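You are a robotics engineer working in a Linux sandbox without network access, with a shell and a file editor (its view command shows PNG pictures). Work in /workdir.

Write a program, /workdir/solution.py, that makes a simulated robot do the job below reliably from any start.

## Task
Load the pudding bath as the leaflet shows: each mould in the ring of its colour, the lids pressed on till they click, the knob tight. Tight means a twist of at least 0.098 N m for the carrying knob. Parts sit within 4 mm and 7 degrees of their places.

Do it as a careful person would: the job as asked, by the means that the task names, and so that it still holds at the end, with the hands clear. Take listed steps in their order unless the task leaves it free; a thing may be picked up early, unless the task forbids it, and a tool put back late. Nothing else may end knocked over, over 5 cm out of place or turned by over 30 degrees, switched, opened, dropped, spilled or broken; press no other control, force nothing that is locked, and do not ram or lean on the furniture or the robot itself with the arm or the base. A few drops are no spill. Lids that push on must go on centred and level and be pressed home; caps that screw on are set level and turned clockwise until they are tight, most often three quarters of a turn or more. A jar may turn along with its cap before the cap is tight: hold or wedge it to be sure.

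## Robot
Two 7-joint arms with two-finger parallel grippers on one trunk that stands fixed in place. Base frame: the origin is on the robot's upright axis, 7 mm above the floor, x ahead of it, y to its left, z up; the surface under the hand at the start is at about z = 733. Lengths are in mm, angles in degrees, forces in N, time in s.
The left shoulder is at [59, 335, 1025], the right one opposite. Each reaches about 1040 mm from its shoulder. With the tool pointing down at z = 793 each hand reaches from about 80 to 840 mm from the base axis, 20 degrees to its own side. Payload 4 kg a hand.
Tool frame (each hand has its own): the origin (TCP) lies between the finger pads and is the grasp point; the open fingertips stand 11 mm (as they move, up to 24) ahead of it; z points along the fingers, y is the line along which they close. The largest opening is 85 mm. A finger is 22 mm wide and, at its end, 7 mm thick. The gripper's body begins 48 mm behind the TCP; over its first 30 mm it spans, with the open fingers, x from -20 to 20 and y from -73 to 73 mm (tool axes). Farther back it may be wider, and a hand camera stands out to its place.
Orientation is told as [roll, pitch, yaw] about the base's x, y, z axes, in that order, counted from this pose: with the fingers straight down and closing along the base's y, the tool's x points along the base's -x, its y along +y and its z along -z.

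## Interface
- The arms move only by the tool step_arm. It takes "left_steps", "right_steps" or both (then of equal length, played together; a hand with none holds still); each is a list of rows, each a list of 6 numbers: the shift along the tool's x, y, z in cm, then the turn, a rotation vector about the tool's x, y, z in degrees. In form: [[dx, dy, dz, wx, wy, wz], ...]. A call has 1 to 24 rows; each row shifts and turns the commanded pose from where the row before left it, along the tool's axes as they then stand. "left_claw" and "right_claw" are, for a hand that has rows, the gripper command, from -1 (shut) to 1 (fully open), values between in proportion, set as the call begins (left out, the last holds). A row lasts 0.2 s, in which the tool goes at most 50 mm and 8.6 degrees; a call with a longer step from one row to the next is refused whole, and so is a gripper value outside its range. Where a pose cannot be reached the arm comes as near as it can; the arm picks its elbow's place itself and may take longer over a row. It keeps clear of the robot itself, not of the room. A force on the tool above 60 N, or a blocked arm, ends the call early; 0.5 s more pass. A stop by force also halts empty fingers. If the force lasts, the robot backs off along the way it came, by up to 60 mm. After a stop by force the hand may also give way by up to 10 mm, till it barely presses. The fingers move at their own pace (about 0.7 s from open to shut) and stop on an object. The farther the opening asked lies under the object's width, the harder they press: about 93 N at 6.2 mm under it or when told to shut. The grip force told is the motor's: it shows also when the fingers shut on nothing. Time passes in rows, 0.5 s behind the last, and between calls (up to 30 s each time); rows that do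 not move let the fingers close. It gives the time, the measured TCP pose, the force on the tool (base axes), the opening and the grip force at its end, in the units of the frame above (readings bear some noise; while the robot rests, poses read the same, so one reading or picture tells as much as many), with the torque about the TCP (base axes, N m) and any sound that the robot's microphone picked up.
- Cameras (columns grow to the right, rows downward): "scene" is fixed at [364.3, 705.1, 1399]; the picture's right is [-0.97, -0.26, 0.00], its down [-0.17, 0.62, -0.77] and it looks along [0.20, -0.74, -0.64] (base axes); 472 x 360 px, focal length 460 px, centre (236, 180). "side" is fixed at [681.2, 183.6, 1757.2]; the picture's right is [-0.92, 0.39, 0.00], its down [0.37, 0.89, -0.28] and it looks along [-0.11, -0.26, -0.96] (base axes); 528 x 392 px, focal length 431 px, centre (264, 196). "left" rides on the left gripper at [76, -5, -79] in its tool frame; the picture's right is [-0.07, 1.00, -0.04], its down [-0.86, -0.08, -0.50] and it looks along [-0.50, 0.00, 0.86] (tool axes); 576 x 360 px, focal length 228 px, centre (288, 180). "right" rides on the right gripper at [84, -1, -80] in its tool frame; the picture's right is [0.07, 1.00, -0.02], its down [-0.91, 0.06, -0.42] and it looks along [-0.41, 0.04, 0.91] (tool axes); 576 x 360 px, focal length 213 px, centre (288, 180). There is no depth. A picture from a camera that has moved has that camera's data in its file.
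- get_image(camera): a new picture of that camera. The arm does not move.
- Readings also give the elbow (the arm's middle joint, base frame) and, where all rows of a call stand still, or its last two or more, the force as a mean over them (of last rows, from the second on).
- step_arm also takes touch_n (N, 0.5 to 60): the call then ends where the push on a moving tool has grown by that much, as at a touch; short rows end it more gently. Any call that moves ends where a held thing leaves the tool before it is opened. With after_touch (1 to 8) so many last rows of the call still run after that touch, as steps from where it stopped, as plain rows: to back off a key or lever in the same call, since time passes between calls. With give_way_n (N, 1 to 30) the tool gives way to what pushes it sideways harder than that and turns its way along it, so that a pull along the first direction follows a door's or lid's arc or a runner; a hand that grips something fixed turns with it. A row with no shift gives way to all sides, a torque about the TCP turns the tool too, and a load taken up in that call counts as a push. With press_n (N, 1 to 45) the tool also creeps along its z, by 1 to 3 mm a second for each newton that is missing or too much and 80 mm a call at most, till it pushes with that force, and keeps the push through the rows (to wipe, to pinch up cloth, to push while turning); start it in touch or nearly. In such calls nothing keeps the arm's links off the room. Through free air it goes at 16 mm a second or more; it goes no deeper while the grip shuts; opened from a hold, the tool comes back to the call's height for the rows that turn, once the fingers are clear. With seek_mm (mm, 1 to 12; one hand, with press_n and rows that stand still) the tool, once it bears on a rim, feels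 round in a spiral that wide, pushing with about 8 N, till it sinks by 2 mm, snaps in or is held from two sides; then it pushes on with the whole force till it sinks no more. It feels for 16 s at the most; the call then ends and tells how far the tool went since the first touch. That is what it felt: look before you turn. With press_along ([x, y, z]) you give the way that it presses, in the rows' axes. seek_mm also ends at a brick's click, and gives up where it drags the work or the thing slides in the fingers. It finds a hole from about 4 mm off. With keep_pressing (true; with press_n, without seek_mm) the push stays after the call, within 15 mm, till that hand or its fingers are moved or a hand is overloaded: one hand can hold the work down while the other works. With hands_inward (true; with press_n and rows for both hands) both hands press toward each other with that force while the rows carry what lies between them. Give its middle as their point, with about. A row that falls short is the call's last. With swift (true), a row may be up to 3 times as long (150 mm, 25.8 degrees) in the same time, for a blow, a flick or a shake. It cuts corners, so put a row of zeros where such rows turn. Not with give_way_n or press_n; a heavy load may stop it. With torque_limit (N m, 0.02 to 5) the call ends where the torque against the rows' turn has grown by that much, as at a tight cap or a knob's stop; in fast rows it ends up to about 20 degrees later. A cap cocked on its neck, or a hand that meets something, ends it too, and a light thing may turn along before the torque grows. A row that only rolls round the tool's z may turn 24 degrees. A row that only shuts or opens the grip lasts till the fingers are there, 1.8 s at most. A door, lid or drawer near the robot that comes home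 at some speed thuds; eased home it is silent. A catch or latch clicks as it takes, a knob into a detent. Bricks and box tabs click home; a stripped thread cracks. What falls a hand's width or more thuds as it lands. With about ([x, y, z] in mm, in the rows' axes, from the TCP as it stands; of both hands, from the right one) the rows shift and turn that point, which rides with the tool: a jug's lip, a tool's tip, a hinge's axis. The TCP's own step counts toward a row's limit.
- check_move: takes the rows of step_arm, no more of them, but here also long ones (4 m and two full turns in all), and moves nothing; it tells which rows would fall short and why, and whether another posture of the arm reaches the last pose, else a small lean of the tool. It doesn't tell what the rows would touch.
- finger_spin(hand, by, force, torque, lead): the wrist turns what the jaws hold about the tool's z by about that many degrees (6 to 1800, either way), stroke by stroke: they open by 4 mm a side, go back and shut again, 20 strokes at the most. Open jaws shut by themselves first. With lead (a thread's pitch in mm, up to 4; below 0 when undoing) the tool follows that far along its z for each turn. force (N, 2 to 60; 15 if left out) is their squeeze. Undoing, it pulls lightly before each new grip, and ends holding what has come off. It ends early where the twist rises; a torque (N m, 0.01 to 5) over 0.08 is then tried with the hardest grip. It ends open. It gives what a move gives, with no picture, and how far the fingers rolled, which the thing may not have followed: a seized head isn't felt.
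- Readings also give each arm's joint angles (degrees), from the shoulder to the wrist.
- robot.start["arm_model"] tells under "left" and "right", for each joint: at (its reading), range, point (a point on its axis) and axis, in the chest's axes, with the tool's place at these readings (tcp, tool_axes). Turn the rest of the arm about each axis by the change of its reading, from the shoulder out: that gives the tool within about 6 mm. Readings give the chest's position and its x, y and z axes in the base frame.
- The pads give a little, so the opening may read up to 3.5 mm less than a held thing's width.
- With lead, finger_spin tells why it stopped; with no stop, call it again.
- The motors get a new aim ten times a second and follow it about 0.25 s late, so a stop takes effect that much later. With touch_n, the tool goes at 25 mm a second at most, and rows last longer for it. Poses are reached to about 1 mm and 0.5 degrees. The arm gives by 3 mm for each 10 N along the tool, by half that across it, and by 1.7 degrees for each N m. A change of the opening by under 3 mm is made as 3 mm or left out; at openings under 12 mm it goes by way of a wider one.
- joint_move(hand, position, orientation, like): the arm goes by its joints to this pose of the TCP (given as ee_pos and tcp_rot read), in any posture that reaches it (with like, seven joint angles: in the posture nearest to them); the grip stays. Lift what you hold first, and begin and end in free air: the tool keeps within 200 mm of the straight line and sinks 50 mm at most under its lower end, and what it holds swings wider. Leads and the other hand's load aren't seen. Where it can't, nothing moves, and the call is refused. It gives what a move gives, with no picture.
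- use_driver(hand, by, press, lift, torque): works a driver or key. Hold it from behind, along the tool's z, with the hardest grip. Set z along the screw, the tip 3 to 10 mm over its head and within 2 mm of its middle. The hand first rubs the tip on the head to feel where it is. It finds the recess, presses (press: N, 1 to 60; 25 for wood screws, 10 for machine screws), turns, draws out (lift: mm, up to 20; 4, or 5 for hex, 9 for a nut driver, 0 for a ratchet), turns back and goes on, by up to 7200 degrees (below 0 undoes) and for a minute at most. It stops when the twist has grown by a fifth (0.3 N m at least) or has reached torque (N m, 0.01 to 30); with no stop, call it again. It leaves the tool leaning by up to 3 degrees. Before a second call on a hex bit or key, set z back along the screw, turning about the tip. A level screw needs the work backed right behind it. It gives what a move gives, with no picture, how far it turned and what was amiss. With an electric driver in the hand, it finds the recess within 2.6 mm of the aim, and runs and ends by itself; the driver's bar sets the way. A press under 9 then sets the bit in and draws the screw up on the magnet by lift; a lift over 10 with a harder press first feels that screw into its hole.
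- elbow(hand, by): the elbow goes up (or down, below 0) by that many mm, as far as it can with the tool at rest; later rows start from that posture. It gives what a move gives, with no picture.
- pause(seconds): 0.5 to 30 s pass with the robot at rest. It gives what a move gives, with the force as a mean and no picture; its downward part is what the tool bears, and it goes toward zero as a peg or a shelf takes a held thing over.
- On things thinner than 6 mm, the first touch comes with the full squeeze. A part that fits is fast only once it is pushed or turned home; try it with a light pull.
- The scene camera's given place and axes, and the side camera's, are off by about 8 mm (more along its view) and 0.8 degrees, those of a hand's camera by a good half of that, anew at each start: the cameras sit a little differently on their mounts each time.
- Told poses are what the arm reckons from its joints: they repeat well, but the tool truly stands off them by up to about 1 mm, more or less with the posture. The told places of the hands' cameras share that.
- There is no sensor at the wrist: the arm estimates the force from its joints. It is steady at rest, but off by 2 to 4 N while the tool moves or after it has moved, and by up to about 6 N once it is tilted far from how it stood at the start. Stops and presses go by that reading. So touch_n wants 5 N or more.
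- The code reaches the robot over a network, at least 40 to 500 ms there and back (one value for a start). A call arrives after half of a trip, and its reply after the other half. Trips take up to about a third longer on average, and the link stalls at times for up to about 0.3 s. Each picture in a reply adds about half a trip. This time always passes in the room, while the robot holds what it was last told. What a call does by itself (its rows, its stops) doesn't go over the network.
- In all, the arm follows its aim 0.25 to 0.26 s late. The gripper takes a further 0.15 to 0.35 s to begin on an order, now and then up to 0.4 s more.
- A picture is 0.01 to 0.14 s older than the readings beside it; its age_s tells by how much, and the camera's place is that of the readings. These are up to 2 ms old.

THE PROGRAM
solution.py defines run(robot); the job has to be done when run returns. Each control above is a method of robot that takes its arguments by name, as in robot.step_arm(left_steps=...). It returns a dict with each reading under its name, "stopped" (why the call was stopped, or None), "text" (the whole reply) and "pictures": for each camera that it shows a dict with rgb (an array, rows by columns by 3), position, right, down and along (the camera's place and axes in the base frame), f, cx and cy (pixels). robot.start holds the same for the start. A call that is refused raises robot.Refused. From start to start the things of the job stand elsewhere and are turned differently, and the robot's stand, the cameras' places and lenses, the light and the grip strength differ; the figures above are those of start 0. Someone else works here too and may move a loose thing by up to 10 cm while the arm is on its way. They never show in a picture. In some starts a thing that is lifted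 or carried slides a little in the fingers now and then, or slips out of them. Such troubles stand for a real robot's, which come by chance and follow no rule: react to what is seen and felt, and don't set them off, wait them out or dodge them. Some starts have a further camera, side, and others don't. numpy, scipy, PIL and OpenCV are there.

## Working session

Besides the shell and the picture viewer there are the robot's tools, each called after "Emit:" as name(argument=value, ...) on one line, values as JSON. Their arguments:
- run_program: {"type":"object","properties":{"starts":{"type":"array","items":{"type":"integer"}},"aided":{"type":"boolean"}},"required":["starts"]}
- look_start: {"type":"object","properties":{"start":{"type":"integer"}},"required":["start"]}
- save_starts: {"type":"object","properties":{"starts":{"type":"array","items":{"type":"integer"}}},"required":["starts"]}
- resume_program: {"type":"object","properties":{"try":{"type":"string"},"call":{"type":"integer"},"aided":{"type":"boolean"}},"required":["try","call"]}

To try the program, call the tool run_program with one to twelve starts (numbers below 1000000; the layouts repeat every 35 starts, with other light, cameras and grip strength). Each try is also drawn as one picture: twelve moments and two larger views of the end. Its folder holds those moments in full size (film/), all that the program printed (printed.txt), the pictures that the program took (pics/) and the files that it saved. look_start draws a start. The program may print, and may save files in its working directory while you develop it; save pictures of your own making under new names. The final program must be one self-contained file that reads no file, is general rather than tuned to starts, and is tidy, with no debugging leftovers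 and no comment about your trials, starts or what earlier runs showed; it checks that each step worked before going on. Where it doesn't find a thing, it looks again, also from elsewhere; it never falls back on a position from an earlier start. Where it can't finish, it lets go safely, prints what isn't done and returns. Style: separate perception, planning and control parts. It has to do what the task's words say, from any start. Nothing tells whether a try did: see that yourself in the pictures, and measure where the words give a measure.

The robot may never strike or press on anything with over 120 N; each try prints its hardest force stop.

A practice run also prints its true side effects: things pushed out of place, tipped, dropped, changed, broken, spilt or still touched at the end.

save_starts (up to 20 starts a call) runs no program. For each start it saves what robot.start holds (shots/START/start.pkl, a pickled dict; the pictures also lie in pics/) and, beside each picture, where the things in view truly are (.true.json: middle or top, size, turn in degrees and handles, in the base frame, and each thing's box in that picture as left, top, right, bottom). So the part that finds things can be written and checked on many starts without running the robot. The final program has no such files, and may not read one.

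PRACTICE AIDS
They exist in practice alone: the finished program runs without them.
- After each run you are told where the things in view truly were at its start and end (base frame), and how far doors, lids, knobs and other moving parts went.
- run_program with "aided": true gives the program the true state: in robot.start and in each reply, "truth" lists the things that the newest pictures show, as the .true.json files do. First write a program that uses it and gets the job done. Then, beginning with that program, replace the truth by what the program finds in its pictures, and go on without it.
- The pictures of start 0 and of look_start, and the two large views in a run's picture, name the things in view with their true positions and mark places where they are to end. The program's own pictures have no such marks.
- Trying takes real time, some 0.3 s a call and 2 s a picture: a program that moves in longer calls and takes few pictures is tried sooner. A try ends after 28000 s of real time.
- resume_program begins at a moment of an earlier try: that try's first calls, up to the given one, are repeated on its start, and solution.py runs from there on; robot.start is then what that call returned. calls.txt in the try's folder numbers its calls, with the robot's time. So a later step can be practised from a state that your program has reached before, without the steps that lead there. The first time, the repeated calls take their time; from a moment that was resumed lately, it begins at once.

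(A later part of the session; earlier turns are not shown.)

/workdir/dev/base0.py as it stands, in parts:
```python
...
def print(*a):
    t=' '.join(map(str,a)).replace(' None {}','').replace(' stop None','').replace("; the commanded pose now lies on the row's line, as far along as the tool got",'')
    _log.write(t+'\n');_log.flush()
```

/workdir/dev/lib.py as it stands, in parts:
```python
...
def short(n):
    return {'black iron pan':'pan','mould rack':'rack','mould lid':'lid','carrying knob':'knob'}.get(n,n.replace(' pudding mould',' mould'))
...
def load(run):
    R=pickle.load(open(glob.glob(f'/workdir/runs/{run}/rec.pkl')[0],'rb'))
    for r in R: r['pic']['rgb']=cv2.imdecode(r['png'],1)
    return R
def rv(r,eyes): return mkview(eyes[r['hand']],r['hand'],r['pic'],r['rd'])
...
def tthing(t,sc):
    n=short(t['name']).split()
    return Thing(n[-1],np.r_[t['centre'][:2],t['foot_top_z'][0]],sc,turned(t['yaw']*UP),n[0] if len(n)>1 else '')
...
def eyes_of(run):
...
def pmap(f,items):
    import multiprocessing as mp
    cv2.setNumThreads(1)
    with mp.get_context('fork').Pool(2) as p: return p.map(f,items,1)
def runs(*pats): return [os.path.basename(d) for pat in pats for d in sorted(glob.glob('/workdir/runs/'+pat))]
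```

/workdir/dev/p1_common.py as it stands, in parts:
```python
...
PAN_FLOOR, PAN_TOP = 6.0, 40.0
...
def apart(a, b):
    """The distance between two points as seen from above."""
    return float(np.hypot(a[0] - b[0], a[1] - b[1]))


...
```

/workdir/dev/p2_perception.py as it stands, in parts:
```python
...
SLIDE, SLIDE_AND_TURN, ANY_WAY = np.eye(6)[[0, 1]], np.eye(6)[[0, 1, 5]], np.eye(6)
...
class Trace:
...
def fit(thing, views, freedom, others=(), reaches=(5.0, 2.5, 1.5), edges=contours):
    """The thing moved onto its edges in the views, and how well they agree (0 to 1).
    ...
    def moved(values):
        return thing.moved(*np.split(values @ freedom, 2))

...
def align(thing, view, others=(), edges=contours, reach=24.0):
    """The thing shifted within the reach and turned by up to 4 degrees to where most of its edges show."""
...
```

```bash
cd /workdir/dev && cat p3_planning.py; cat x_job.py; cat dbg.py; cat lib.py; cat build.sh; cat ed.py
```

```text
# ======================================================================================
# Planning
# ======================================================================================

UPPER_ARM, FOREARM, WRIST_BEHIND, ARM_REACH = 422.0, 314.5, 309.5, 722.0
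HEADINGS = np.arange(-130.0, 131.0, 10.0)  # what the wrist allows, counted from straight away from the shoulder
TILTS = (0.0, 5.0, 10.0, 15.0, 20.0, 24.0, 28.0)
STEEP_TILTS = np.arange(-35.0, 56.0, 10.0)
CAMERA = np.array([80.0, 0.0, -80.0])  # in the tool frame
BODY_BOXES = [((-42, 42), (-42, 42), (-130, -66)), ((42, 102), (-22, 22), (-125, -62)), ((-62, -42), (-22, 22), (-130, -78)),
              ((-45, 45), (-45, 45), (-190, -160))]
CLUTTER_HEIGHT = 100.0
PASSING = 12.0  # the room left beside and over things in passing
NARROW = 14.0  # the opening of an idle hand


class Hold(NamedTuple):
    """How a kind of part is held, in nominal measures over its foot."""
    width: float
    height: float  # where the tool's axis crosses the part's
    lowest: float  # how far down the fingers reach
    squeeze: float  # how far under the width the jaws are driven
    margin: float  # how much wider the jaws are as they come down
    entry: float  # how deep it goes into or over its base


HOLDS = {
    "rack": Hold(2 * POST_RADIUS, 60.0, 43.0, 20.0, 22.0, PAN_TOP - PAN_FLOOR),
    "mould": Hold(2 * MOULD_RADIUS - 0.5, MOULD_TOP - 2, MOULD_TOP - 16, 3.0, 16.0, PLATE_TOP - MOULD_SEAT),
    "lid": Hold(2 * STEM_RADIUS, 19.5, LID_DECK + 2.5, 20.0, 18.0, MOULD_TOP - LID_SEAT),
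    "knob": Hold(2 * KNOB_RADIUS + 1, 19.0, KNOB_COLLAR, 6.0, 16.0, STUD_TOP - POST_TOP - THREAD_LENGTH),
}
# Parts that lie on their side or upside down are taken across their bodies: (width, height).
SIDE_HOLDS = {"mould": (49.5, 32.0), "lid": (2 * LID_RADIUS, LID_DECK / 2), "knob": (2 * KNOB_RADIUS + 1, 17.0)}


class Transfer(NamedTuple):
    hand: str
    tilt: float
    pick_heading: float
    place_heading: float
    cost: float


class Righting(NamedTuple):
    hand: str
    width: float
    pick: Pose
    place: Pose
    cost: float


def width_of(thing):
    return HOLDS[thing.kind].width * thing.scale


def pose_on(point, lowest, gap, heading, tilt):
    """The pose whose axis runs through the point and whose fingers reach down to the height `lowest`."""
    pose, lean = Pose(point, heading, tilt), np.radians(tilt)
    beyond = (point[2] - lowest - 11.0 * abs(np.sin(lean))) / np.cos(lean)
    return pose.shifted(pose.axes[:, 2] * (beyond - fingertip(gap)))


def grasp_pose(thing, heading, tilt):
    hold = HOLDS[thing.kind]
    return pose_on(thing.at(hold.height * UP), thing.at(hold.lowest * UP)[2], width_of(thing), heading, tilt)


def poke_pose(point, heading, tilt):
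    """The pose in which the shut fingers touch the point: with their flat ends or, tilted, with their lower edge."""
    pose = Pose(point, heading, tilt)
    return pose.shifted(-pose.axes @ [-10.5 if tilt else 0.0, 0.0, fingertip(0.0)])


def setting_pose(pose, load, goal, heading):
    """The pose that brings the load, as it lies in the hand at `pose`, upright to its goal."""
    upright = load.axes[:, 2] @ pose.axes
    if load.kind == "rack":
        heading += wrap(pose.heading + goal.yaw - load.yaw - heading)
    setting = Pose(goal.foot, heading, float(np.degrees(np.arctan2(upright[0], -upright[2]))))
    return setting.shifted(setting.axes @ ((pose.tcp - load.foot) @ pose.axes))


def wrist_of(hand, pose):
    """Where the wrist is, counted from the shoulder."""
    return pose.tcp - WRIST_BEHIND * pose.axes[:, 2] - shoulder(hand)


def reaches(hand, *poses):
    return all(np.linalg.norm(wrist_of(hand, pose)) < ARM_REACH for pose in poses)


def bends_well(hand, pose):
    """Whether, with the elbow up, the wrist is bent downward, within its range and not close to the shoulder."""
    wrist = wrist_of(hand, pose)
    span, out = np.linalg.norm(wrist), toward(bearing(wrist))
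    if span > ARM_REACH or wrist @ out < 270:
        return False
    slope = np.arcsin(wrist[2] / span) - np.arccos((span ** 2 + FOREARM ** 2 - UPPER_ARM ** 2) / (2 * span * FOREARM))
    forearm, under = np.cos(slope) * out + np.sin(slope) * UP, np.sin(slope) * out - np.cos(slope) * UP
    return pose.axes[:, 2] @ under > 0.15 and pose.axes[:, 2] @ forearm > -0.3


def drawn_in(hand, pose):
    """The pose, brought toward the shoulder until the arm reaches it."""
    while not reaches(hand, pose):
        pose = pose.shifted(-4.0 * toward(outward(hand, pose.tcp)))
    return pose


def hand_points(gap):
    """Points on the hand and its camera, in the tool frame."""
    def spread(low, high):
        return np.linspace(low, high, int(abs(high - low) / 9) + 2)

    return np.concatenate([np.stack(np.meshgrid(spread(*x), spread(*y), z), axis=-1).reshape(-1, 3)
                           for x, y, z in finger_boxes(gap) + BODY_BOXES])


def underside(thing):
    """Points that cover a thing as seen from below."""
    if thing.kind == "rack":
        length, width, _ = BOXES["rack"][0]
        return thing.at([(x, y, 0) for x in np.linspace(-length, length, 25) for y in np.linspace(-width, width, 5)])
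    return thing.at(np.concatenate([circle(max(r0, r1), z, 16) for z0, z1, r0, r1 in CONES[thing.kind] for z in (z0, z1)]))


def pose_costs(scene, hand, poses, gap, things, lift):
    """What speaks against each pose: nearness to things and clutter, a wound wrist. Infinite if it cannot be taken."""
    costs = np.full(len(poses), np.inf)
    able = [i for i, pose in enumerate(poses) if reaches(hand, pose, pose.shifted(lift * UP))]
    if able:
        shape = hand_points(gap)
        points = np.stack([poses[i].tcp + shape @ poses[i].axes.T for i in able])
        room = clearance(points, [thing for thing in things if apart(thing.foot, poses[0].tcp) < 300])
        over_clutter = np.maximum(10 - scene.clutter.distance_of(points).min(axis=1), 0)
        wound = np.array([abs(poses[i].heading - outward(hand, poses[i].tcp)) for i in able])
        costs[able] = np.where((room > 1.5) & (wound < 140),
                               (np.maximum(13 - room, 0) / 4) ** 2 + over_clutter / 15 + wound / 200, np.inf)
    return costs


def plan_transfer(scene, thing, goal):
    """The best way for one hand to take the thing and set it down as `goal` stands; None if there is none.

    A round part may be set down at any heading. How a rack is taken fixes how it is set down.
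    """
    plans, others = [], scene.things(thing, thing.on, goal.on if thing.kind != "mould" else None)
    turn, keeps_turn = wrap(goal.yaw - thing.yaw), thing.kind == "rack"
    for hand, tilt in itertools.product(SIDE, TILTS if thing.lean < 4 else STEEP_TILTS[2:]):
        picks = outward(hand, thing.foot) + HEADINGS
        picks += (bearing(thing.axes[:, 2]) - picks + 5) % 10 - 5
        pick_costs = pose_costs(scene, hand, [grasp_pose(thing, heading, tilt) for heading in picks],
                                width_of(thing) + HOLDS[thing.kind].margin, others, scene.table + 105 - thing.foot[2])
        tilts = tilt - np.array([thing.slant(heading) for heading in picks])
        pick_costs += (toward(picks + 90) @ thing.axes[:, 2] / 0.03) ** 2 + np.where(np.abs(tilts - 24) < 36, np.abs(tilts) / 7, np.inf)
        if not np.isfinite(pick_costs).any():
            continue
        for places in (picks + turn, picks + turn - 360 * np.sign(turn)) if keeps_turn else (outward(hand, goal.foot) + HEADINGS,):
            place_costs = pose_costs(scene, hand, [grasp_pose(goal, *angles) for angles in zip(places, tilts)],
                                     width_of(thing) + 10, others, 60.0)
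            costs = pick_costs[:, None] + place_costs + np.abs(picks[:, None] - places) / 300
            if keeps_turn:
                costs[~np.eye(len(picks), dtype=bool)] = np.inf
            i, j = np.unravel_index(costs.argmin(), costs.shape)
            stretch = (apart(shoulder(hand), thing.foot) + apart(shoulder(hand), goal.foot)) / 400
            plans.append(Transfer(hand, tilt, picks[i], places[j], costs[i, j] + stretch))
    return min((plan for plan in plans if np.isfinite(plan.cost)), key=lambda plan: plan.cost, default=None)


def first_transfer(scene, thing, goals):
    """The plan for the first of the goals to which the thing can be brought, and that goal."""
    for goal in goals:
        plan = plan_transfer(scene, thing, goal)
        if plan:
            return plan, goal
    raise Trouble(f"no hand can move the {thing.name}")


def plan_reach(scene, thing, pose_for, gap):
    """The best hand and pose, out of pose_for(heading, tilt), for working on a thing where it stands."""
    options = []
    for hand, tilt in itertools.product(SIDE, TILTS):
        poses = [pose_for(heading, tilt) for heading in outward(hand, thing.foot) + HEADINGS]
        costs = pose_costs(scene, hand, poses, gap, scene.things(thing, thing.on), 20.0)
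        options.append((costs.min() + tilt / 4 + apart(shoulder(hand), thing.foot) / 400, hand, poses[costs.argmin()]))
    cost, hand, pose = min(options, key=lambda option: option[0])
    if not np.isfinite(cost):
        raise Trouble(f"no hand can get at the {thing.name}")
    return hand, pose


def plan_strokes(knob):
    """The hand and tilt that turn the knob best, and the headings between which a stroke runs."""
    hand = min(SIDE, key=lambda hand: apart(shoulder(hand), knob.foot))
    middle = outward(hand, knob.foot)

    def half_stroke(tilt):
        return max(itertools.takewhile(lambda swing: reaches(hand, grasp_pose(knob, middle + swing, tilt)),
                                       HEADINGS[HEADINGS >= 0]), default=0.0)

    tilt = max(TILTS, key=lambda tilt: half_stroke(tilt) - 2 * tilt)
    if half_stroke(tilt) < 20:
        raise Trouble("no hand can turn the knob")
    return hand, tilt, middle + half_stroke(tilt), middle - half_stroke(tilt)


def free_spots(scene, part):
    """The part as it would stand on free places that both hands reach, the nearest first."""
    spots = Grid(((400, -300), (640, 300)), 10.0).points.reshape(-1, 3) + scene.table * UP
    room = np.minimum(clearance(spots[:, None], scene.things(part)), scene.clutter.distance_of(spots))
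    chosen = []
    for spot in spots[np.argsort(-room)][:np.sum(room > 55)]:
        if all(apart(spot, shoulder(hand)) < 680 for hand in SIDE) and all(apart(spot, other) > 70 for other in chosen):
            chosen.append(spot)
    return [replace(part, foot=spot, axes=np.eye(3), on=None) for spot in sorted(chosen, key=lambda spot: apart(spot, part.foot))]


def plan_righting(scene, part):
    """The best way to take a part that is astray and to set it on a free spot, as near upright as the wrist allows."""
    hold, others, plans = HOLDS[part.kind], scene.things(part), []
    width, height = np.array(SIDE_HOLDS[part.kind] if part.lean > 60 else hold[:2]) * part.scale
    askew = 31.0 if part.kind == "lid" else 56.0

    def across(point, heading, tilt):
        pose, lean = Pose(point, heading, tilt), np.radians(tilt)
        lowest = point[2] - 9.0 * np.cos(lean) - 11.0 * abs(np.sin(lean))
        return pose.shifted(pose.axes[:, 2] * (9.0 - fingertip(width)) + max(scene.table + 3 - lowest, 0) * UP)

    def pick_pose(heading, tilt):
        if part.lean > 60:
            return across(part.foot + height * part.axes[:, 2], heading, tilt)
        upright, pose = grasp_pose(replace(part, axes=np.eye(3)), heading, tilt - part.slant(heading)), Pose(part.foot, heading, tilt)
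        return pose.shifted(pose.axes @ ((upright.tcp - part.foot) @ upright.axes))

    def rated(hand, poses, gap):
        poses = [pose for pose in poses if bends_well(hand, pose)]
        return poses, pose_costs(scene, hand, poses, gap, others, 60.0) + [(pose.tilt / 40 - 0.25) ** 2 for pose in poses]

    for hand in SIDE:
        headings = [heading for heading in outward(hand, part.foot) + HEADINGS[2:-2]
                    if abs(part.axes[:, 2] @ toward(heading + 90)) < (0.09 if part.lean > 30 else 0.2)]
        picks, pick_costs = rated(hand, [pick_pose(heading, tilt) for heading in headings for tilt in STEEP_TILTS
                                         if part.lean > 60 or abs(tilt - part.slant(heading)) < askew], width + 16)
        for spot in free_spots(scene, part)[:5] if picks else ():
            places, place_costs = rated(hand, [across(spot.foot + 25 * UP, heading, tilt) for tilt in STEEP_TILTS
                                               for heading in outward(hand, spot.foot) + HEADINGS[4:-4:3]], width + 10)
            for (pick, pick_cost), (place, place_cost) in itertools.product(zip(picks, pick_costs), zip(places, place_costs)):
                lean = abs(wrap(part.slant(pick.heading) + place.tilt - pick.tilt))
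                cost = pick_cost + place_cost + lean / 4 + abs(place.heading - pick.heading) / 300
                plans.append(Righting(hand, width, pick, place, cost + apart(spot.foot, part.foot) / 400))
    if not any(np.isfinite(plan.cost) for plan in plans):
        raise Trouble(f"no hand can get at the fallen {part.name}")
    return min(plans, key=lambda plan: plan.cost)


def passing_height(scene, way, points, load=None):
    """The lowest TCP height at which points that ride with the tool pass over everything along the way."""
    poses = [a.blend(b, share).at_height(0.0) for a, b in zip(way, way[1:])
             for share in np.linspace(0, 1, int(max(apart(a.tcp, b.tcp) / 12, apart(a[1:], b[1:]) / 6)) + 2)]
    swept = np.concatenate([pose.tcp + points @ pose.axes.T for pose in poses])
    ground = np.full(len(swept), scene.table + 1.3 * CLUTTER_HEIGHT)
    if scene.clutter:
        ground = scene.table + CLUTTER_HEIGHT * (scene.clutter.distance_of(swept) < PASSING)
    for thing in scene.things(load):
        for beside, top in columns(swept, thing):
            ground = np.where(beside < PASSING, np.maximum(ground, top), ground)
    return float((ground - swept[:, 2]).max() + PASSING)


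def route(scene, hand, start, goal, gap, load=None):
    """Poses that lead from start to goal over whatever lies between. A rack is turned only over its goal."""
    points, way = hand_points(gap), [start, goal]
    if load:
        points = np.concatenate([points, (underside(load) - start.tcp) @ start.axes])
        if load.kind == "rack" and abs(goal.heading - start.heading) > 40:
            way.insert(1, goal._replace(heading=start.heading))
    height = passing_height(scene, way, points, load)
    if not load:
        height = max(height, scene.table + 110)
    way = [pose.at_height(max(height, pose.tcp[2])) for pose in way]
    return [drawn_in(hand, a.blend(b, share)) for a, b in zip(way, way[1:]) for share in np.linspace(0, 1, 9)] + [goal]


def viewpoint(hand, target, heading, tilt, height, beyond):
    """The pose that holds the camera `height` over the target and `beyond` past it, or the nearest in reach."""
    pose = Pose(target + height * UP + beyond * toward(heading), heading, tilt)
    return drawn_in(hand, pose.shifted(-pose.axes @ CAMERA))


def close_viewpoint(scene, hand, target, heading, tilt, gap, hanging=0.0):
    """A low viewpoint nearly straight over the target, with room for a load that hangs so far under the fingers."""
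    pose = viewpoint(hand, target, heading, tilt, 175.0, 30.0 - tilt)
    under = circle(LID_RADIUS + 5, fingertip(gap) + hanging, 16)
    height = passing_height(scene, [pose, pose], np.concatenate([hand_points(gap), under]))
    return drawn_in(hand, pose.at_height(max(pose.tcp[2], height)))


def survey_viewpoints(hand, table, round_number):
    """High viewpoints over this hand's half of the bench; they differ from round to round."""
    shift = 20.0 * toward(120.0 * round_number + 90) * bool(round_number)
    stations = [(480, 160, 10), (420, 40, 20), (540, 160, 20), (600, 100, 28),
                (660, 160, 28), (720, 160, 28), (720, 280, 28), (480, 220, 0)]
    return [viewpoint(hand, [x, y * SIDE[hand] - 30.0, table] + shift, 0.0, tilt, 350.0, 0.0) for x, y, tilt in stations]


def inspection_viewpoints(hand, point):
    """Viewpoints that show a point from four sides."""
    middle, far = outward(hand, point), apart(shoulder(hand), point) > 560
    stations = [(-120, 22, 200, -10), (0, 28, 210, -85), (120, 22, 200, -10), (0, 0, 215, 80)] if far else [
        (-120, 0, 200, 30), (0, 0, 220, 15), (120, 0, 200, 30), (0, 0, 200, 100)]
    return [viewpoint(hand, point + aside * toward(middle + 90), middle, *rest) for aside, *rest in stations]


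def calibration_viewpoints(hand, rack, heading):
    """Viewpoints from all round the rack, beginning at the end that is nearer to the present heading."""
    middle = outward(hand, rack.foot)
    stations = [(0, -130, 0, 215, 70), (0, -65, 14, 230, 30), (-150, 0, 28, 300, -40), (0, 0, 28, 200, 0),
                (150, 0, 28, 300, -40), (0, 65, 14, 230, 30), (0, 130, 0, 215, 70)]
    poses = [viewpoint(hand, rack.at(PLATE_TOP * UP) + aside * toward(middle + 90), middle + swing, *rest)
             for aside, swing, *rest in stations]
    return poses if heading < middle else poses[::-1]


def overview(hand, thing):
    """The viewpoint that shows the whole of the pan or the rack from above."""
    return viewpoint(hand, thing.at(PAN_TOP * UP), thing.yaw % 180 - 90, 26.0, 240.0, 0.0)


def rest_pose(hand, table):
    return Pose(np.array([400.0, 400.0 * SIDE[hand], table + 250.0]), 0.0, 0.0)


for _n in ['survey','seat_rack','seat_mould','close_mould','set_knob','tighten_knob','square_rack','nudge','approach','inspect','stand_up']: _wrap(Job,_n,tag=True)
for _n in ['set_down']: _wrap(Hand,_n,lambda r,*a:f'{r:.1f}',tag=True)
_rf=Scene.refresh
def _refresh(s,v,about):
    r=_rf(s,v,about)
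    for p in s.loose():
        if p not in r and apart(p.foot,about)<1: LOG('!! MISS',CMP(p),len(_REC)-1)
    return r
Scene.refresh=_refresh
_wrap(None,'measure',lambda r,t,*a:CMP(r) if r else '!! NONE '+CMP(t))
_wrap(Job,'survey',lambda r,s:''.join('\n      '+CMP(t) for t in s.scene.things()))
_wrap(Job,'approach',lambda r,s,p,g:f'{r[0]} {CMP(p)}')
_wrap(None,'measure_held',lambda r,l,*a:CMP(l)+' SEEN '+(CMP(r).split('yaw',1)[1] if r else '!! NONE'))
_wrap(Hand,'look_down_on',tag=True)
_wrap(None,'calibrate',lambda r,e,*a:f'{CMP(r)} s {r.scale:.4f} {e.offset.round(2)}')
_wrap(Scene,'refresh',lambda r,*a:{p.name:round(d,1) for p,d in r.items()})
_wrap(None,'find_fallen',lambda r,*a:[CMP(t) for t in r[:3]])
_wrap(None,'plan_righting',lambda r,s,p:f'!! RIGHT {p.name} {p.lean:.0f} {r.hand[0]} h{r.pick.heading:.0f} t{r.pick.tilt:.0f} > h{r.place.heading:.0f} t{r.place.tilt:.0f} c{r.cost:.0f}')
_wrap(None,'sits',lambda r,t,*a:('' if r else '!! NOSIT ')+CMP(t))
_wrap(Arm,'untwist',lambda r,a:'!! UNTWIST '+str(a._reading('joint angles').round()))
_run=run
def run(robot):
    t0=_time.process_time()
    try:_run(robot)
    except Exception as e:
        LOG(_tb.format_exc());print('EXC',repr(e),_ST['n'])
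    finally:
        _finish();print('calls',_ST['n'],'pics',len(_REC),'cpu',round(_time.process_time()-t0))

# ---------------------------------------------------------------- DEV ONLY
import pickle as _pk, traceback as _tb, time as _time
_log=open('log.txt','w'); _REC=[]; _ST={'truth':{}, 'tag':'', 'n':0, 't':0,'last':[]}
def LOG(*a):
    _log.write(' '.join(str(np.round(x,1).tolist()) if isinstance(x,np.ndarray) else (f'{x:.2f}' if isinstance(x,float) else str(x)) for x in a)+'\n');_log.flush()
def _short(n):
    return {'black iron pan':'pan','mould rack':'rack','mould lid':'lid','carrying knob':'knob'}.get(n,n.replace(' pudding mould',' mould'))
def TRUE(th):
    c=[t for t in _ST['last'] if _short(t['name'])==th.name]
    return min(c,key=lambda t:apart(t['centre'],th.foot)) if c else None
def CMP(th):
    t=TRUE(th); s=f"{th.name} {np.round(th.foot,1).tolist()} yaw {th.yaw:.1f} lean {th.lean:.1f}"
    if t: s+=f" | err {np.round(th.foot-np.r_[t['centre'][:2],t['foot_top_z'][0]],1).tolist()} tyaw {t['yaw']:.0f} ttilt {t['tilt']}"
    return s
_call=Link.call
def _c(self,name,**a):
    r=_call(self,name,**a);_ST['n']+=1;_ST['t']=r.get('t',_ST['t'])
    extra=[x[:110] for x in r['text'].split('\n') if x and not x.startswith(('left_','right_','chest','t:')) and 'joints allow' not in x and 'pics/' not in x and '.png' not in x]
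    if name=='get_image':
        h=a['camera'];p=r['pictures'][h];_ST['last']=r.get('truth') or []
        _REC.append(dict(n=_ST['n'],hand=h,pic={k:v for k,v in p.items() if k!='rgb'},png=cv2.imencode('.png',p['rgb'])[1],tag=_ST['tag'],truth=r.get('truth'),
            rd={k:v for k,v in self.readings.items() if k.startswith(('left_','right_'))}))
        LOG(f"   #{_ST['n']} pic {len(_REC)-1} {h}",[x for x in extra if 'heard' in x] or '')
    else:
        h='left' if 'left_steps' in a or a.get('hand')=='left' else 'right'
        o={k:v for k,v in a.items() if 'steps' not in k and 'claw' not in k and k!='press_along'}
        P=Arm(self,h).pose
        LOG(f"   #{_ST['n']} t{r['t']:.0f} {h[0]} x{len(a.get(h+'_steps',[]))}",P.tcp,f"h{P.heading:.1f} t{P.tilt:.1f} F",r[h+'_ft_force'],'Mz',r[h+'_moment'][2],'gap',r[h+'_finger_gap'],r[h+'_grasp_force'],o or '',extra or '')
    return r
Link.call=_c
def _wrap(owner,name,show=None,tag=False):
    f=getattr(owner,name) if owner else globals()[name]
    def g(*a,**k):
        if tag:
            old=_ST['tag'];_ST['tag']=(old+'/' if old else '')+name+''.join(':'+(x.name if isinstance(x,Thing) else x) for x in a[1:] if isinstance(x,(Thing,str)))
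            LOG('>>',_ST['tag'])
        try: r=f(*a,**k)
        except Trouble as e:
            if not getattr(e,'_l',0): LOG('!! TROUBLE',name,e);e._l=1
            raise
        finally:
            if tag:_ST['tag']=old
        if show: LOG('  =',name,show(r,*a))
        return r
    if owner: setattr(owner,name,g)
    else: globals()[name]=g
def _finish():
    _pk.dump(_REC,open('rec.pkl','wb'))
import os;os.environ["OMP_NUM_THREADS"]="1";os.environ["OPENBLAS_NUM_THREADS"]="1"
import os,pickle,json,glob,sys,time,re
D=os.path.dirname(os.path.abspath(__file__))
for f in sorted(glob.glob(D+'/p[1-5]_*.py')): exec(compile(open(f).read(),f,'exec'))
IDS=list(range(20))+[35,36,37,38,44,49,52,70,87,105]
def truth(i):
    d={}
    for f in glob.glob(f'/workdir/shots/{i}/pics/*.true.json'):
        for t in json.load(open(f))['things']: d[(t['name'],tuple(t['centre']))]=t
    return list(d.values())
def rmat(rpy): return Rotation.from_euler('xyz',rpy,degrees=True).as_matrix()@np.diag([-1.,1,-1])
def mkview(eye,h,pic,rd):
    v=View(eye,pic,np.array(rd[h+'_ee_pos']),rmat(rd[h+'_tcp_rot']),rd[h+'_finger_gap']);v.raw=pic['rgb'];return v
def short(n):
    return {'black iron pan':'pan','mould rack':'rack','mould lid':'lid','carrying knob':'knob'}.get(n,n.replace(' pudding mould',' mould'))
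def nearest(tr,th):
    c=[t for t in tr if short(t['name'])==th.name]
    return min(c,key=lambda t:apart(t['centre'],th.foot)) if c else None
def save(ims,cols,fn):
    ims=list(ims)
    while len(ims)%cols: ims.append(ims[0]*0)
    cv2.imwrite(fn,np.vstack([np.hstack(ims[i:i+cols]) for i in range(0,len(ims),cols)])[...,::-1])
def overlay(v,th,size=(300,300),pad=10,reach=2.5,others=(),text='',marks=True,edges=None):
    edges=edges or contours
    uv=np.concatenate([v.project(th.at(c[0])) for c in edges(th,v)])
    lo=np.maximum(uv.min(0)-pad,0);hi=np.minimum(uv.max(0)+pad,[576,360]);Z=min(size[0]/(hi-lo)[0],size[1]/(hi-lo)[1])
    im=cv2.warpAffine(np.nan_to_num(v.rgb,nan=.1),np.array([[Z,0,-lo[0]*Z],[0,Z,-lo[1]*Z]]),size,flags=cv2.INTER_CUBIC)
    im=np.clip(im*150,0,255).astype(np.uint8)
    if marks:
        for q in (uv-lo)*Z: cv2.circle(im,tuple(np.rint(q).astype(int)),1,(255,0,255),-1)
        for q in (Trace(v,th,reach,others,edges).pixels-lo)*Z: cv2.circle(im,tuple(np.rint(q).astype(int)),1,(0,255,255),-1)
    cv2.putText(im,text,(2,10),0,.36,(255,255,0));return im
def load(run):
    R=pickle.load(open(glob.glob(f'/workdir/runs/{run}/rec.pkl')[0],'rb'))
    for r in R: r['pic']['rgb']=cv2.imdecode(r['png'],1)
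    return R
def rv(r,eyes): return mkview(eyes[r['hand']],r['hand'],r['pic'],r['rd'])
def alltruth(R):
    d={}
    for r in R:
        for t in r['truth'] or []: d[(t['name'],tuple(t['centre']))]=t
    return list(d.values())
def tthing(t,sc):
    n=short(t['name']).split()
    return Thing(n[-1],np.r_[t['centre'][:2],t['foot_top_z'][0]],sc,turned(t['yaw']*UP),n[0] if len(n)>1 else '')
def surveyed(pat='01[12]_*'):
    cal=pickle.load(open('/workdir/dev/cal2.pkl','rb'))
    for run,(h,off,foot,yaw,s) in cal.items():
        R=load(run);tr=alltruth(R);eyes={k:Eye() for k in SIDE};vs=[rv(r,eyes) for r in R];eyes[h].offset=off
        yield run,R,tr,vs,Thing('rack',foot,s,turned(yaw*UP))
def eyes_of(run):
    eyes={k:Eye() for k in SIDE};h=None;s=None
    for l in open(f'/workdir/runs/{run}/log.txt'):
        m=re.search(r' pic \d+ (\w+)',l)
        if m:h=m[1]
        if '= calibrate' in l and not eyes[h].calibrated:
            z=float(re.search(r'rack \[.*?, .*?, (.*?)\]',l)[1]);first=s is None;s=float(re.search(r' s (\S+)',l)[1])
            eyes[h]=Eye(np.array(l[l.rindex('[')+1:l.rindex(']')].split(),float),z-(0 if first or z<T+3 else PAN_FLOOR*s),True);T=eyes[h].table
    for e in eyes.values():
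        if not e.calibrated: e.table=T
    return eyes,s
def jobs(*pats):
    for pat in pats:
        for d in sorted(glob.glob('/workdir/runs/'+pat)):
            run=os.path.basename(d);eyes,s=eyes_of(run);yield run,load(run),eyes,s
def rough(r,eyes):
    e=eyes[r['hand']];c=e.calibrated;e.calibrated=False;v=rv(r,eyes);e.calibrated=c;return v
def pmap(f,items):
    import multiprocessing as mp
    cv2.setNumThreads(1)
    with mp.get_context('fork').Pool(2) as p: return p.map(f,items,1)
def runs(*pats): return [os.path.basename(d) for pat in pats for d in sorted(glob.glob('/workdir/runs/'+pat))]
cd /workdir/dev
if [ "$1" = final ]; then cat p[1-5]_*.py > ../solution.py; else cat p[1-5]_*.py dbg.py ${1:-x_job.py} > ../solution.py; fi
python -c "import ast;exec(open('/workdir/solution.py').read().replace(\"open('log.txt','w')\",'None'))" && wc -l ../solution.py
def sub(f,*pairs):
    s=open(f).read()
    for a,b in zip(pairs[::2],pairs[1::2]):
        if isinstance(a,tuple):
            i=s.index(a[0]);j=s.index(a[1],i+1) if a[1] else len(s);s=s[:i]+b+s[j:]
        else:
            assert s.count(a)==1,(f,s.count(a),a);s=s.replace(a,b)
    open(f,'w').write(s)
P1,P2,P3,P4,P5='p1_common.py','p2_perception.py','p3_planning.py','p4_control.py','p5_job.py'
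```

```bash
cd /workdir/runs/025_start72 && grep -n "set_knob" log.txt | head -20; awk '/>> set_knob$/{c++} c>=1' log.txt | head -90 | cut -c1-230
```

```text
373:>> set_knob
374:>> set_knob/approach:knob
383:>> set_knob/look_down_on
388:>> set_knob/set_down:knob
>> set_knob
>> set_knob/approach:knob
   #264 t452 r x10 [850.6, -117.3, 829.2] h10.0 t24.1 F [-0.4, -0.2, 0.1] Mz 0.39 gap 46.10 0.10  
   #265 pic 66 right 
  = refresh {'knob': 2.0}
  = approach Transfer(hand='right', tilt=24.0, pick_heading=np.float64(10.0), place_heading=np.float64(39.431867828479696), cost=np.float64(8.826319249287643)) knob [859.3, -116.1, 746.7] yaw 0.0 lean 0.0 | err [0.3, -0.1, -0.3] t
   #266 t454 r x5 [852.4, -116.9, 820.4] h10.0 t24.0 F [0.2, 1.3, 0.2] Mz 0.23 gap 46.10 0.00 {'touch_n': 6.0} 
   #267 t457 r x13 [852.1, -117.0, 785.6] h10.0 t24.0 F [1.1, -0.8, 0.5] Mz 0.30 gap 46.10 0.00 {'touch_n': 6.0} 
   #268 t459 r x4 [852.9, -117.6, 780.6] h9.8 t24.2 F [0.4, 0.6, -0.3] Mz 0.24 gap 46.10 0.20 {'touch_n': 6.0} 
   #269 t461 r x2 [852.9, -117.6, 780.8] h9.8 t24.2 F [0.3, 0.6, -0.2] Mz 0.23 gap 29.50 34.60  
>> set_knob/look_down_on
   #270 t464 r x11 [726.5, -28.0, 881.2] h23.1 t23.9 F [1.2, -0.1, 0.2] Mz 0.31 gap 29.50 34.00  
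   #271 t467 r x10 [568.1, 84.2, 869.2] h39.8 t23.9 F [0.1, -0.8, -0.7] Mz 0.38 gap 29.50 34.30  
   #272 pic 67 right 
  = measure rack [596.8, 105.2, 752.2] yaw -85.6 lean 0.0 | err [0.8, -0.8, -0.8] tyaw -86 ttilt 0
>> set_knob/set_down:knob
   #273 t469 r x4 [591.6, 100.7, 894.8] h39.2 t24.3 F [0.8, 0.7, -0.4] Mz 0.34 gap 29.50 34.60  
   #274 pic 68 right 
  = measure_held knob [596.7, 105.0, 860.7] yaw 29.3 lean 0.1 | err [0.7, -0.0, -0.3] tyaw -10 ttilt 0 SEEN  29.3 lean 0.1 | err [-1.0, -1.1, -5.4] tyaw -10 ttilt 0
   #275 t470 r x2 [591.5, 100.7, 894.3] h39.2 t24.3 F [0.8, 0.7, -0.4] Mz 0.32 gap 29.50 34.10  
   #276 t472 r x4 [592.1, 101.4, 890.9] h39.8 t24.0 F [0.0, 0.8, -1.0] Mz 0.15 gap 29.50 34.20 {'touch_n': 6.0} 
   #277 t473 r x4 [592.3, 101.3, 885.5] h39.6 t24.1 F [-0.6, 0.4, 0.2] Mz 0.37 gap 29.50 33.60 {'touch_n': 6.0} 
   #278 t476 r x7 [591.9, 101.2, 873.1] h39.6 t24.1 F [-0.6, 0.2, 4.5] Mz 0.17 gap 29.50 34.30 {'touch_n': 6.0} 
!! TROUBLE set_down the knob found nothing to rest on
   #279 t480 r x20 [852.3, -118.2, 806.2] h9.8 t24.2 F [0.5, 0.4, 0.3] Mz 0.38 gap 29.50 34.30  
   #280 t482 r x6 [852.7, -117.3, 795.7] h9.8 t24.2 F [0.3, 0.2, -0.3] Mz 0.41 gap 29.50 34.70 {'touch_n': 6.0} 
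   #281 t484 r x14 [853.3, -117.1, 780.7] h9.8 t24.1 F [0.1, 0.6, 1.3] Mz 0.37 gap 29.50 34.50 {'touch_n': 6.0} ['stopped in row 8 (right hand): the force on the tool changed by as much as was asked; the commanded pose now l']
   #282 t486 r x10 [853.1, -117.3, 780.7] h9.8 t24.4 F [-0.1, 1.1, 1.5] Mz 0.34 gap 29.50 34.30 {'touch_n': 6.0} ['stopped in row 4 (right hand): the force on the tool changed by as much as was asked; the commanded pose now l']
   #283 t488 r x2 [852.8, -117.4, 780.4] h9.8 t24.4 F [-0.3, 1.1, 0.7] Mz 0.37 gap 39.20 0.00  
   #284 t489 r x4 [852.8, -117.3, 805.0] h9.5 t24.2 F [0.1, -0.1, 0.1] Mz 0.22 gap 39.20 0.00  
   #285 t492 r x11 [843.9, -119.2, 944.9] h9.5 t24.2 F [0.2, 0.2, -0.2] Mz 0.19 gap 39.20 0.00  
>> survey
   #286 t496 r x15 [401.8, -403.4, 995.6] h0.3 t0.1 F [0.6, -0.1, -1.0] Mz 0.27 gap 14.00 0.00  
   #287 t498 l x9 [398.3, 119.5, 1004.2] h0.0 t10.2 F [0.4, 0.3, 0.0] Mz 0.06 gap 14.00 0.00  
   #288 pic 69 left 
   #289 t501 l x6 [354.7, 0.4, 994.6] h-0.2 t19.8 F [0.5, 0.0, -0.3] Mz 0.06 gap 14.00 0.10  
   #290 pic 70 left 
   #291 t503 l x7 [474.5, 120.5, 993.4] h0.3 t19.7 F [0.9, -0.6, -0.3] Mz 0.14 gap 14.00 0.00  
   #292 pic 71 left 
   #293 t505 l x5 [548.9, 59.4, 989.4] h0.1 t28.1 F [1.3, 1.4, -0.5] Mz 0.06 gap 14.00 0.00  
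   #294 pic 72 left 
   #295 t507 l x5 [610.1, 120.4, 988.7] h-0.1 t28.1 F [-0.2, -0.2, -0.9] Mz 0.09 gap 14.00 0.00  
   #296 pic 73 left 
   #297 t509 l x4 [669.6, 120.0, 988.5] h0.0 t28.2 F [-0.6, -0.9, -0.5] Mz 0.12 gap 14.00 0.10  
   #298 pic 74 left 
   #299 t511 l x5 [669.7, 239.8, 988.9] h0.2 t28.1 F [2.4, 0.7, 0.1] Mz 0.14 gap 14.00 0.00  
   #300 pic 75 left 
   #301 t514 l x10 [382.0, 180.7, 1017.3] h0.0 t0.1 F [1.2, -0.5, 0.1] Mz 0.10 gap 14.00 0.10  
   #302 pic 76 left 
   #303 t517 l x8 [400.8, 400.6, 996.2] h0.1 t-0.1 F [0.8, 0.4, 0.5] Mz 0.08 gap 14.00 0.20  
   #304 t519 r x7 [398.0, -200.0, 1003.6] h-0.0 t9.8 F [1.0, -0.1, 0.6] Mz 0.25 gap 14.00 0.00  
   #305 pic 77 right 
   #306 t521 r x6 [354.4, -80.1, 994.4] h-0.1 t20.0 F [1.2, 0.0, -0.1] Mz 0.34 gap 14.00 0.00  
   #307 pic 78 right 
   #308 t524 r x7 [475.7, -200.0, 994.7] h-0.2 t19.9 F [-0.7, -0.8, -0.2] Mz 0.25 gap 14.00 0.10  
   #309 pic 79 right 
   #310 t526 r x5 [549.2, -139.1, 988.1] h0.2 t28.1 F [0.5, 0.3, 0.5] Mz 0.30 gap 14.00 0.10  
   #311 pic 80 right 
   #312 t528 r x5 [609.5, -199.9, 988.3] h0.2 t28.0 F [-0.1, 0.3, 0.1] Mz 0.27 gap 14.00 0.10  
   #313 pic 81 right 
   #314 t530 r x4 [669.8, -200.2, 988.4] h0.2 t28.0 F [0.1, 0.5, 0.4] Mz 0.28 gap 14.00 0.10  
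   #315 pic 82 right 
   #316 t532 r x5 [668.5, -319.9, 989.5] h-0.2 t28.1 F [0.2, 0.0, -1.0] Mz 0.25 gap 14.00 0.00  
   #317 pic 83 right 
   #318 t534 r x9 [382.5, -260.5, 1017.2] h0.2 t0.3 F [-0.7, 0.3, 0.5] Mz 0.26 gap 14.00 0.10  
   #319 pic 84 right 
   #320 t537 r x6 [400.1, -400.0, 997.2] h0.1 t-0.3 F [0.3, 1.2, -0.2] Mz 0.34 gap 14.00 0.00  
   #321 t540 l x11 [557.3, 103.6, 916.6] h4.2 t25.8 F [0.7, -0.8, -1.1] Mz 0.17 gap 14.00 0.20  
   #322 pic 85 left 
  = measure !! NONE pan [594.3, 107.0, 747.2] yaw -85.6 lean 0.0 | err [0.3, -1.0, 0.2] tyaw -85 ttilt 0
  = measure !! NONE pan [594.3, 107.0, 747.2] yaw -93.6 lean 0.0 | err [0.3, -1.0, 0.2] tyaw -85 ttilt 0
  = measure !! NONE pan [594.3, 107.0, 747.2] yaw -77.6 lean 0.0 | err [0.3, -1.0, 0.2] tyaw -85 ttilt 0
  = measure !! NONE pan [594.3, 107.0, 747.2] yaw -101.6 lean 0.0 | err [0.3, -1.0, 0.2] tyaw -85 ttilt 0
  = measure !! NONE pan [594.3, 107.0, 747.2] yaw -69.6 lean 0.0 | err [0.3, -1.0, 0.2] tyaw -85 ttilt 0
  = measure !! NONE pan [594.3, 107.0, 747.2] yaw -109.6 lean 0.0 | err [0.3, -1.0, 0.2] tyaw -85 ttilt 0
!! TROUBLE survey the pan is not where it should be
   #323 t546 l x4 [557.2, 104.6, 936.6] h4.2 t25.8 F [1.9, -0.8, -0.7] Mz 0.14 gap 14.00 0.20  
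>> survey
   #324 t548 l x6 [432.3, 119.2, 1003.9] h-0.1 t10.1 F [2.4, 0.4, 0.3] Mz 0.04 gap 14.00 0.00  
   #325 pic 86 left 
   #326 t550 l x6 [389.9, 0.2, 994.9] h0.3 t19.9 F [0.5, -1.9, 0.3] Mz 0.11 gap 14.00 0.10  
   #327 pic 87 left 
   #328 t553 l x7 [510.0, 120.4, 994.8] h-0.1 t19.8 F [1.4, -0.7, -1.1] Mz 0.07 gap 14.00 0.10  
   #329 pic 88 left 
   #330 t555 l x5 [584.4, 59.2, 989.1] h-0.1 t28.4 F [2.2, 0.6, -0.8] Mz 0.08 gap 14.00 0.10  
   #331 pic 89 left 
   #332 t557 l x5 [644.2, 120.5, 989.0] h-0.1 t27.8 F [0.7, -1.4, 0.0] Mz 0.13 gap 14.00 0.00  
   #333 pic 90 left 
   #334 t559 l x4 [704.5, 120.4, 989.4] h0.1 t27.8 F [-0.5, 0.6, 0.0] Mz 0.00 gap 14.00 0.00  
   #335 pic 91 left 
```

```bash
cd /workdir/dev && cat t25.py; grep -h "measure_held knob" ../runs/02[0-9]*/log.txt | cut -c1-250
```

```text
from lib import *
from collections import defaultdict
D=defaultdict(list)
for run in runs(*sys.argv[1:]):
    for m in re.finditer(r'measure_held (.*?) \[.*?err (\[.*?\]) tyaw \S+ ttilt (\d+) SEEN(.*)',open(f'/workdir/runs/{run}/log.txt').read()):
        s=re.search(r'lean (\S+) . err (\[.*?\])',m[4]);a=np.array(eval(m[2]));b=np.array(eval(s[2])) if s else np.full(3,np.nan)
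        D[m[1].split()[-1]].append([np.hypot(*a[:2]),a[2],np.hypot(*b[:2]),b[2],int(m[3]),float(s[1]) if s else np.nan])
for k,v in D.items():
    v=np.array(v);print(k,len(v),'none',np.isnan(v[:,2]).sum())
    for i,n in enumerate(['prior xy','prior z','seen xy','seen z','tilt','seen tilt']): print('  ',n,np.nanpercentile(v[:,i],[0,5,50,95,100]).round(1))
  = measure_held knob [728.5, 63.5, 869.3] yaw 25.2 lean 0.2 | err [0.5, 0.5, 0.3] tyaw -125 ttilt 1 SEEN  25.2 lean 0.2 | err [-1.7, 1.4, -1.6] tyaw -125 ttilt 1
  = measure_held knob [661.5, -6.3, 857.5] yaw -35.2 lean 0.2 | err [0.5, -0.3, 0.5] tyaw -6 ttilt 0 SEEN  -35.2 lean 0.2 | err [-1.1, 0.3, -1.4] tyaw -6 ttilt 0
  = measure_held knob [623.2, -47.9, 857.1] yaw 28.6 lean 0.2 | err [0.2, 0.1, -0.9] tyaw 113 ttilt 0 SEEN  28.6 lean 0.2 | err [-0.4, 0.0, -2.6] tyaw 113 ttilt 0
  = measure_held knob [646.9, -65.9, 855.1] yaw 13.4 lean 0.1 | err [-0.1, 0.1, -4.9] tyaw -22 ttilt 0 SEEN  13.4 lean 0.1 | err [-0.5, -0.1, -0.9] tyaw -22 ttilt 0
  = measure_held knob [669.7, -35.4, 854.8] yaw -13.2 lean 0.1 | err [0.7, 0.6, -0.2] tyaw 49 ttilt 0 SEEN  -13.2 lean 0.1 | err [1.3, 0.9, 0.5] tyaw 49 ttilt 0
  = measure_held knob [687.5, -19.2, 853.2] yaw -19.1 lean 0.2 | err [0.5, -0.2, -0.8] tyaw -107 ttilt 0 SEEN  -19.1 lean 0.2 | err [0.2, 0.4, -0.3] tyaw -107 ttilt 0
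  = measure_held knob [575.3, 52.3, 856.6] yaw 63.9 lean 0.3 | err [0.3, -0.7, -0.4] tyaw 24 ttilt 0 SEEN  63.9 lean 0.3 | err [1.0, -1.0, 0.6] tyaw 24 ttilt 0
  = measure_held knob [727.2, 63.3, 869.4] yaw 80.5 lean 0.2 | err [0.2, 0.3, -0.6] tyaw -67 ttilt 1 SEEN  80.5 lean 0.2 | err [0.7, 0.3, -0.8] tyaw -67 ttilt 1
  = measure_held knob [715.2, -75.3, 862.8] yaw -18.6 lean 0.2 | err [-0.8, -1.3, -1.2] tyaw -110 ttilt 0 SEEN  -18.6 lean 0.2 | err [-1.6, -0.7, -2.5] tyaw -110 ttilt 0
  = measure_held knob [631.3, 58.7, 850.1] yaw -4.4 lean 0.2 | err [1.3, -1.3, 0.1] tyaw -144 ttilt 0 SEEN  -4.4 lean 0.2 | err [3.5, -1.5, 2.2] tyaw -144 ttilt 0
  = measure_held knob [626.8, 42.9, 855.0] yaw 29.2 lean 0.2 | err [-0.2, -0.1, 0.0] tyaw 63 ttilt 0 SEEN  29.2 lean 0.2 | err [1.4, 0.1, 0.8] tyaw 63 ttilt 0
  = measure_held knob [643.8, -67.5, 860.9] yaw 9.7 lean 0.1 | err [-0.2, -1.5, -0.1] tyaw 148 ttilt 0 SEEN  9.7 lean 0.1 | err [0.1, -1.0, 0.7] tyaw 148 ttilt 0
  = measure_held knob [636.9, 21.8, 859.7] yaw 1.0 lean 0.1 | err [-0.1, -0.2, 0.7] tyaw 163 ttilt 0 SEEN  1.0 lean 0.1 | err [-1.5, -0.7, -1.3] tyaw 163 ttilt 0
  = measure_held knob [730.5, 63.5, 869.8] yaw 81.1 lean 0.1 | err [0.5, -0.5, -0.2] tyaw -66 ttilt 0 SEEN  81.1 lean 0.1 | err [0.4, 0.1, -1.1] tyaw -66 ttilt 0
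  = measure_held knob [633.5, 21.0, 857.7] yaw 1.7 lean 0.0 | err [-0.5, 0.0, -0.3] tyaw 163 ttilt 0 SEEN  1.7 lean 0.0 | err [-1.1, -0.6, -1.0] tyaw 163 ttilt 0
  = measure_held knob [631.3, 11.7, 850.8] yaw 50.9 lean 0.2 | err [1.3, 1.7, 0.8] tyaw -121 ttilt 0 SEEN  50.9 lean 0.2 | err [-0.2, 0.6, -0.7] tyaw -121 ttilt 0
  = measure_held knob [649.7, -137.6, 851.0] yaw -21.2 lean 0.4 | err [0.7, 0.4, 0.0] tyaw 80 ttilt 0 SEEN  -21.2 lean 0.4 | err [0.4, -0.0, -0.6] tyaw 80 ttilt 0
  = measure_held knob [596.7, 105.0, 860.7] yaw 29.3 lean 0.1 | err [0.7, -0.0, -0.3] tyaw -10 ttilt 0 SEEN  29.3 lean 0.1 | err [-1.0, -1.1, -5.4] tyaw -10 ttilt 0
  = measure_held knob [698.1, 2.7, 875.8] yaw 27.4 lean 0.3 | err [0.1, 0.7, -1.2] tyaw -89 ttilt 0 SEEN  27.4 lean 0.3 | err [-0.4, -0.3, -1.8] tyaw -89 ttilt 0
  = measure_held knob [670.9, -90.9, 869.7] yaw 21.7 lean 0.2 | err [-0.1, 0.1, -1.3] tyaw 15 ttilt 0 SEEN  21.7 lean 0.2 | err [1.2, 0.5, 0.0] tyaw 15 ttilt 0
  = measure_held knob [686.1, 44.1, 853.6] yaw -5.2 lean 0.4 | err [0.1, 0.1, -0.4] tyaw -14 ttilt 1 SEEN  -5.2 lean 0.4 | err [-0.3, 0.3, -0.6] tyaw -14 ttilt 1
  = measure_held knob [640.5, 23.1, 856.2] yaw 1.5 lean 0.2 | err [1.5, -0.9, 0.2] tyaw 79 ttilt 0 SEEN  1.5 lean 0.2 | err [1.6, -0.2, 0.8] tyaw 79 ttilt 0
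  = measure_held knob [679.6, 51.2, 867.5] yaw -14.7 lean 0.4 | err [0.6, 1.2, -2.5] tyaw 134 ttilt 0 SEEN  -14.7 lean 0.4 | err [1.6, 1.2, -0.6] tyaw 134 ttilt 0
```

```bash
cd /workdir/dev && cat > t26.py <<'E'
from lib import *
def one(run):
    out=[]
    try: eyes,s=eyes_of(run);R=load(run)
    except Exception: return out
    last={}
    for i,r in enumerate(R):
        for t in r['truth'] or []:
            if short(t['name']) in('rack','knob','pan'): last[short(t['name'])]=t
        if r['tag'] in('set_knob/look_down_on','square_rack') and 'rack' in last:
            rack=tthing(last['rack'],s);knob=tthing(last['knob'],s);v=rv(r,eyes)
            rack.foot[2]=eyes[r['hand']].table+PAN_FLOOR*s
            o=[rack,knob];res=[]
            for off in([1.5,-1,0],[45,10,0],[-40,30,0],[0,34,0]):
                g=rack.moved(np.array(off,float));o=[g,knob]
                seen,a=fit(align(g,v,o,lid_rims,24),[v],SLIDE_AND_TURN,o,(3.,2.),lid_rims)
                res+=[a,apart(seen.foot,rack.foot)]
            out.append((run,i,r['tag'][:8],*np.round(res,2)))
    return out
A=sum(pmap(one,runs('021*','025*','020*','019*')),[])
for a in sorted(A,key=lambda a:a[3])[:14]: print(*a)
X=np.array([a[3:] for a in A],float);print(len(X),np.percentile(X[:,0],[0,5,50,100]),np.percentile(X[:,1],[50,95,100]))
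for k in(2,4,6):
    w=X[:,k+1]>5;print(w.sum(),np.sort(X[w,k])[-8:])
E
python t26.py; cat mkres.py
```

```text
025_start76 67 set_knob 0.45 0.24 0.25 20.29 0.19 55.54 0.22 11.82
025_start76 90 set_knob 0.52 0.31 0.22 23.09 0.21 54.87 0.24 10.65
025_start77 75 square_r 0.53 2.31 0.28 19.84 0.24 18.89 0.29 15.53
025_start76 113 set_knob 0.54 1.04 0.23 21.15 0.2 54.73 0.24 12.24
021_start48 97 square_r 0.57 0.15 0.33 23.49 0.32 18.54 0.4 12.64
021_start48 96 square_r 0.63 0.41 0.36 20.27 0.33 19.02 0.36 12.08
021_start47 74 square_r 0.64 0.49 0.42 20.55 0.43 18.54 0.45 14.5
025_start73 74 square_r 0.64 0.31 0.28 20.94 0.3 18.66 0.35 15.17
021_start51 74 square_r 0.65 0.31 0.37 21.28 0.35 17.72 0.39 11.68
020_start14 131 square_r 0.65 0.4 0.29 20.6 0.29 19.11 0.38 14.35
025_start77 74 square_r 0.66 2.43 0.21 20.13 0.29 19.11 0.28 15.01
025_start54 69 set_knob 0.67 1.22 0.24 21.1 0.25 19.32 0.24 11.91
025_start70 91 set_knob 0.67 1.89 0.22 19.83 0.2 19.43 0.31 12.83
021_start44 74 square_r 0.68 1.44 0.28 21.9 0.25 19.14 0.29 11.84
87 [0.45  0.588 0.77  0.93 ] [0.92  2.181 2.9  ]
87 [0.38 0.39 0.39 0.4  0.4  0.42 0.44 0.46]
87 [0.4  0.41 0.41 0.41 0.42 0.43 0.43 0.44]
87 [0.39 0.39 0.4  0.4  0.4  0.41 0.41 0.45]
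# mkres.py tail.py run:call ...  -> x_res.py (scene rebuilt from the truth at that call)
from lib import *
S={}
for a in sys.argv[2:]:
    run,n=a.split(':');n=int(n);R=[r for r in pickle.load(open(f'/workdir/runs/{run}/rec.pkl','rb')) if r['n']<=n+3]
    eyes,s=eyes_of(run);t=float(re.search(rf'^{n} (\S+) s',open(f'/workdir/runs/{run}/calls.txt').read(),re.M)[1])
    th=[]
    for r in R[::-1]:
        for x in r['truth']:
            k=short(x['name'])
            if k.split()[-1] in CONES and sum(y[0]==k for y in th)<(4 if k=='lid' else 1) and not any(y[0]==k and apart(y[1],x['centre'])<20 for y in th): th.append((k,[*x['centre'][:2],x['foot_top_z'][0]],x['yaw']))
    S[round(t)]=({h:(e.offset.tolist(),e.table) for h,e in eyes.items()},s,th)
open('x_res.py','w').write(open('x_job.py').read()+f'''
_S={S!r}
_init=Job.__init__
def _i(job,robot):
    _init(job,robot);sc=job.scene;eyes,s,th=_S[min(_S,key=lambda t:abs(t-robot.start['t']))]
    for h,(o,T) in eyes.items(): job.hands[h].eye=Eye(np.array(o),T,True)
    sc.table=T;job.surveys=1
    things=[Thing(k.split()[-1],np.array(f,float),s,turned(y*UP),k.split()[0] if ' ' in k else '') for k,f,y in th]
    sc.pan,sc.rack=(next(t for t in things if t.kind==k) for k in ('pan','rack'));sc.parts=[t for t in things if t.kind in FACE]
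    dz=T-sc.pan.foot[2]
    for t in sorted(things,key=lambda t:t.foot[2]):
        t.foot[2]+=dz
        if t.foot[2]>T+3:
            t.on=sc.pan if t.kind=='rack' else min((m for m in things if m.kind=='mould'),key=lambda m:apart(m.foot,t.foot)) if t.kind=='lid' else sc.rack
            t.foot[2]=seated(t,t.on).foot[2]
            if t.kind=='lid': job.finished.add(t)
    sc.clutter=Clutter.__new__(Clutter);sc.clutter.grid=Grid(cell=4.);sc.clutter.distance=np.full(sc.clutter.grid.points.shape[:2],100.)
Job.__init__=_i
'''+open(sys.argv[1]).read())
```

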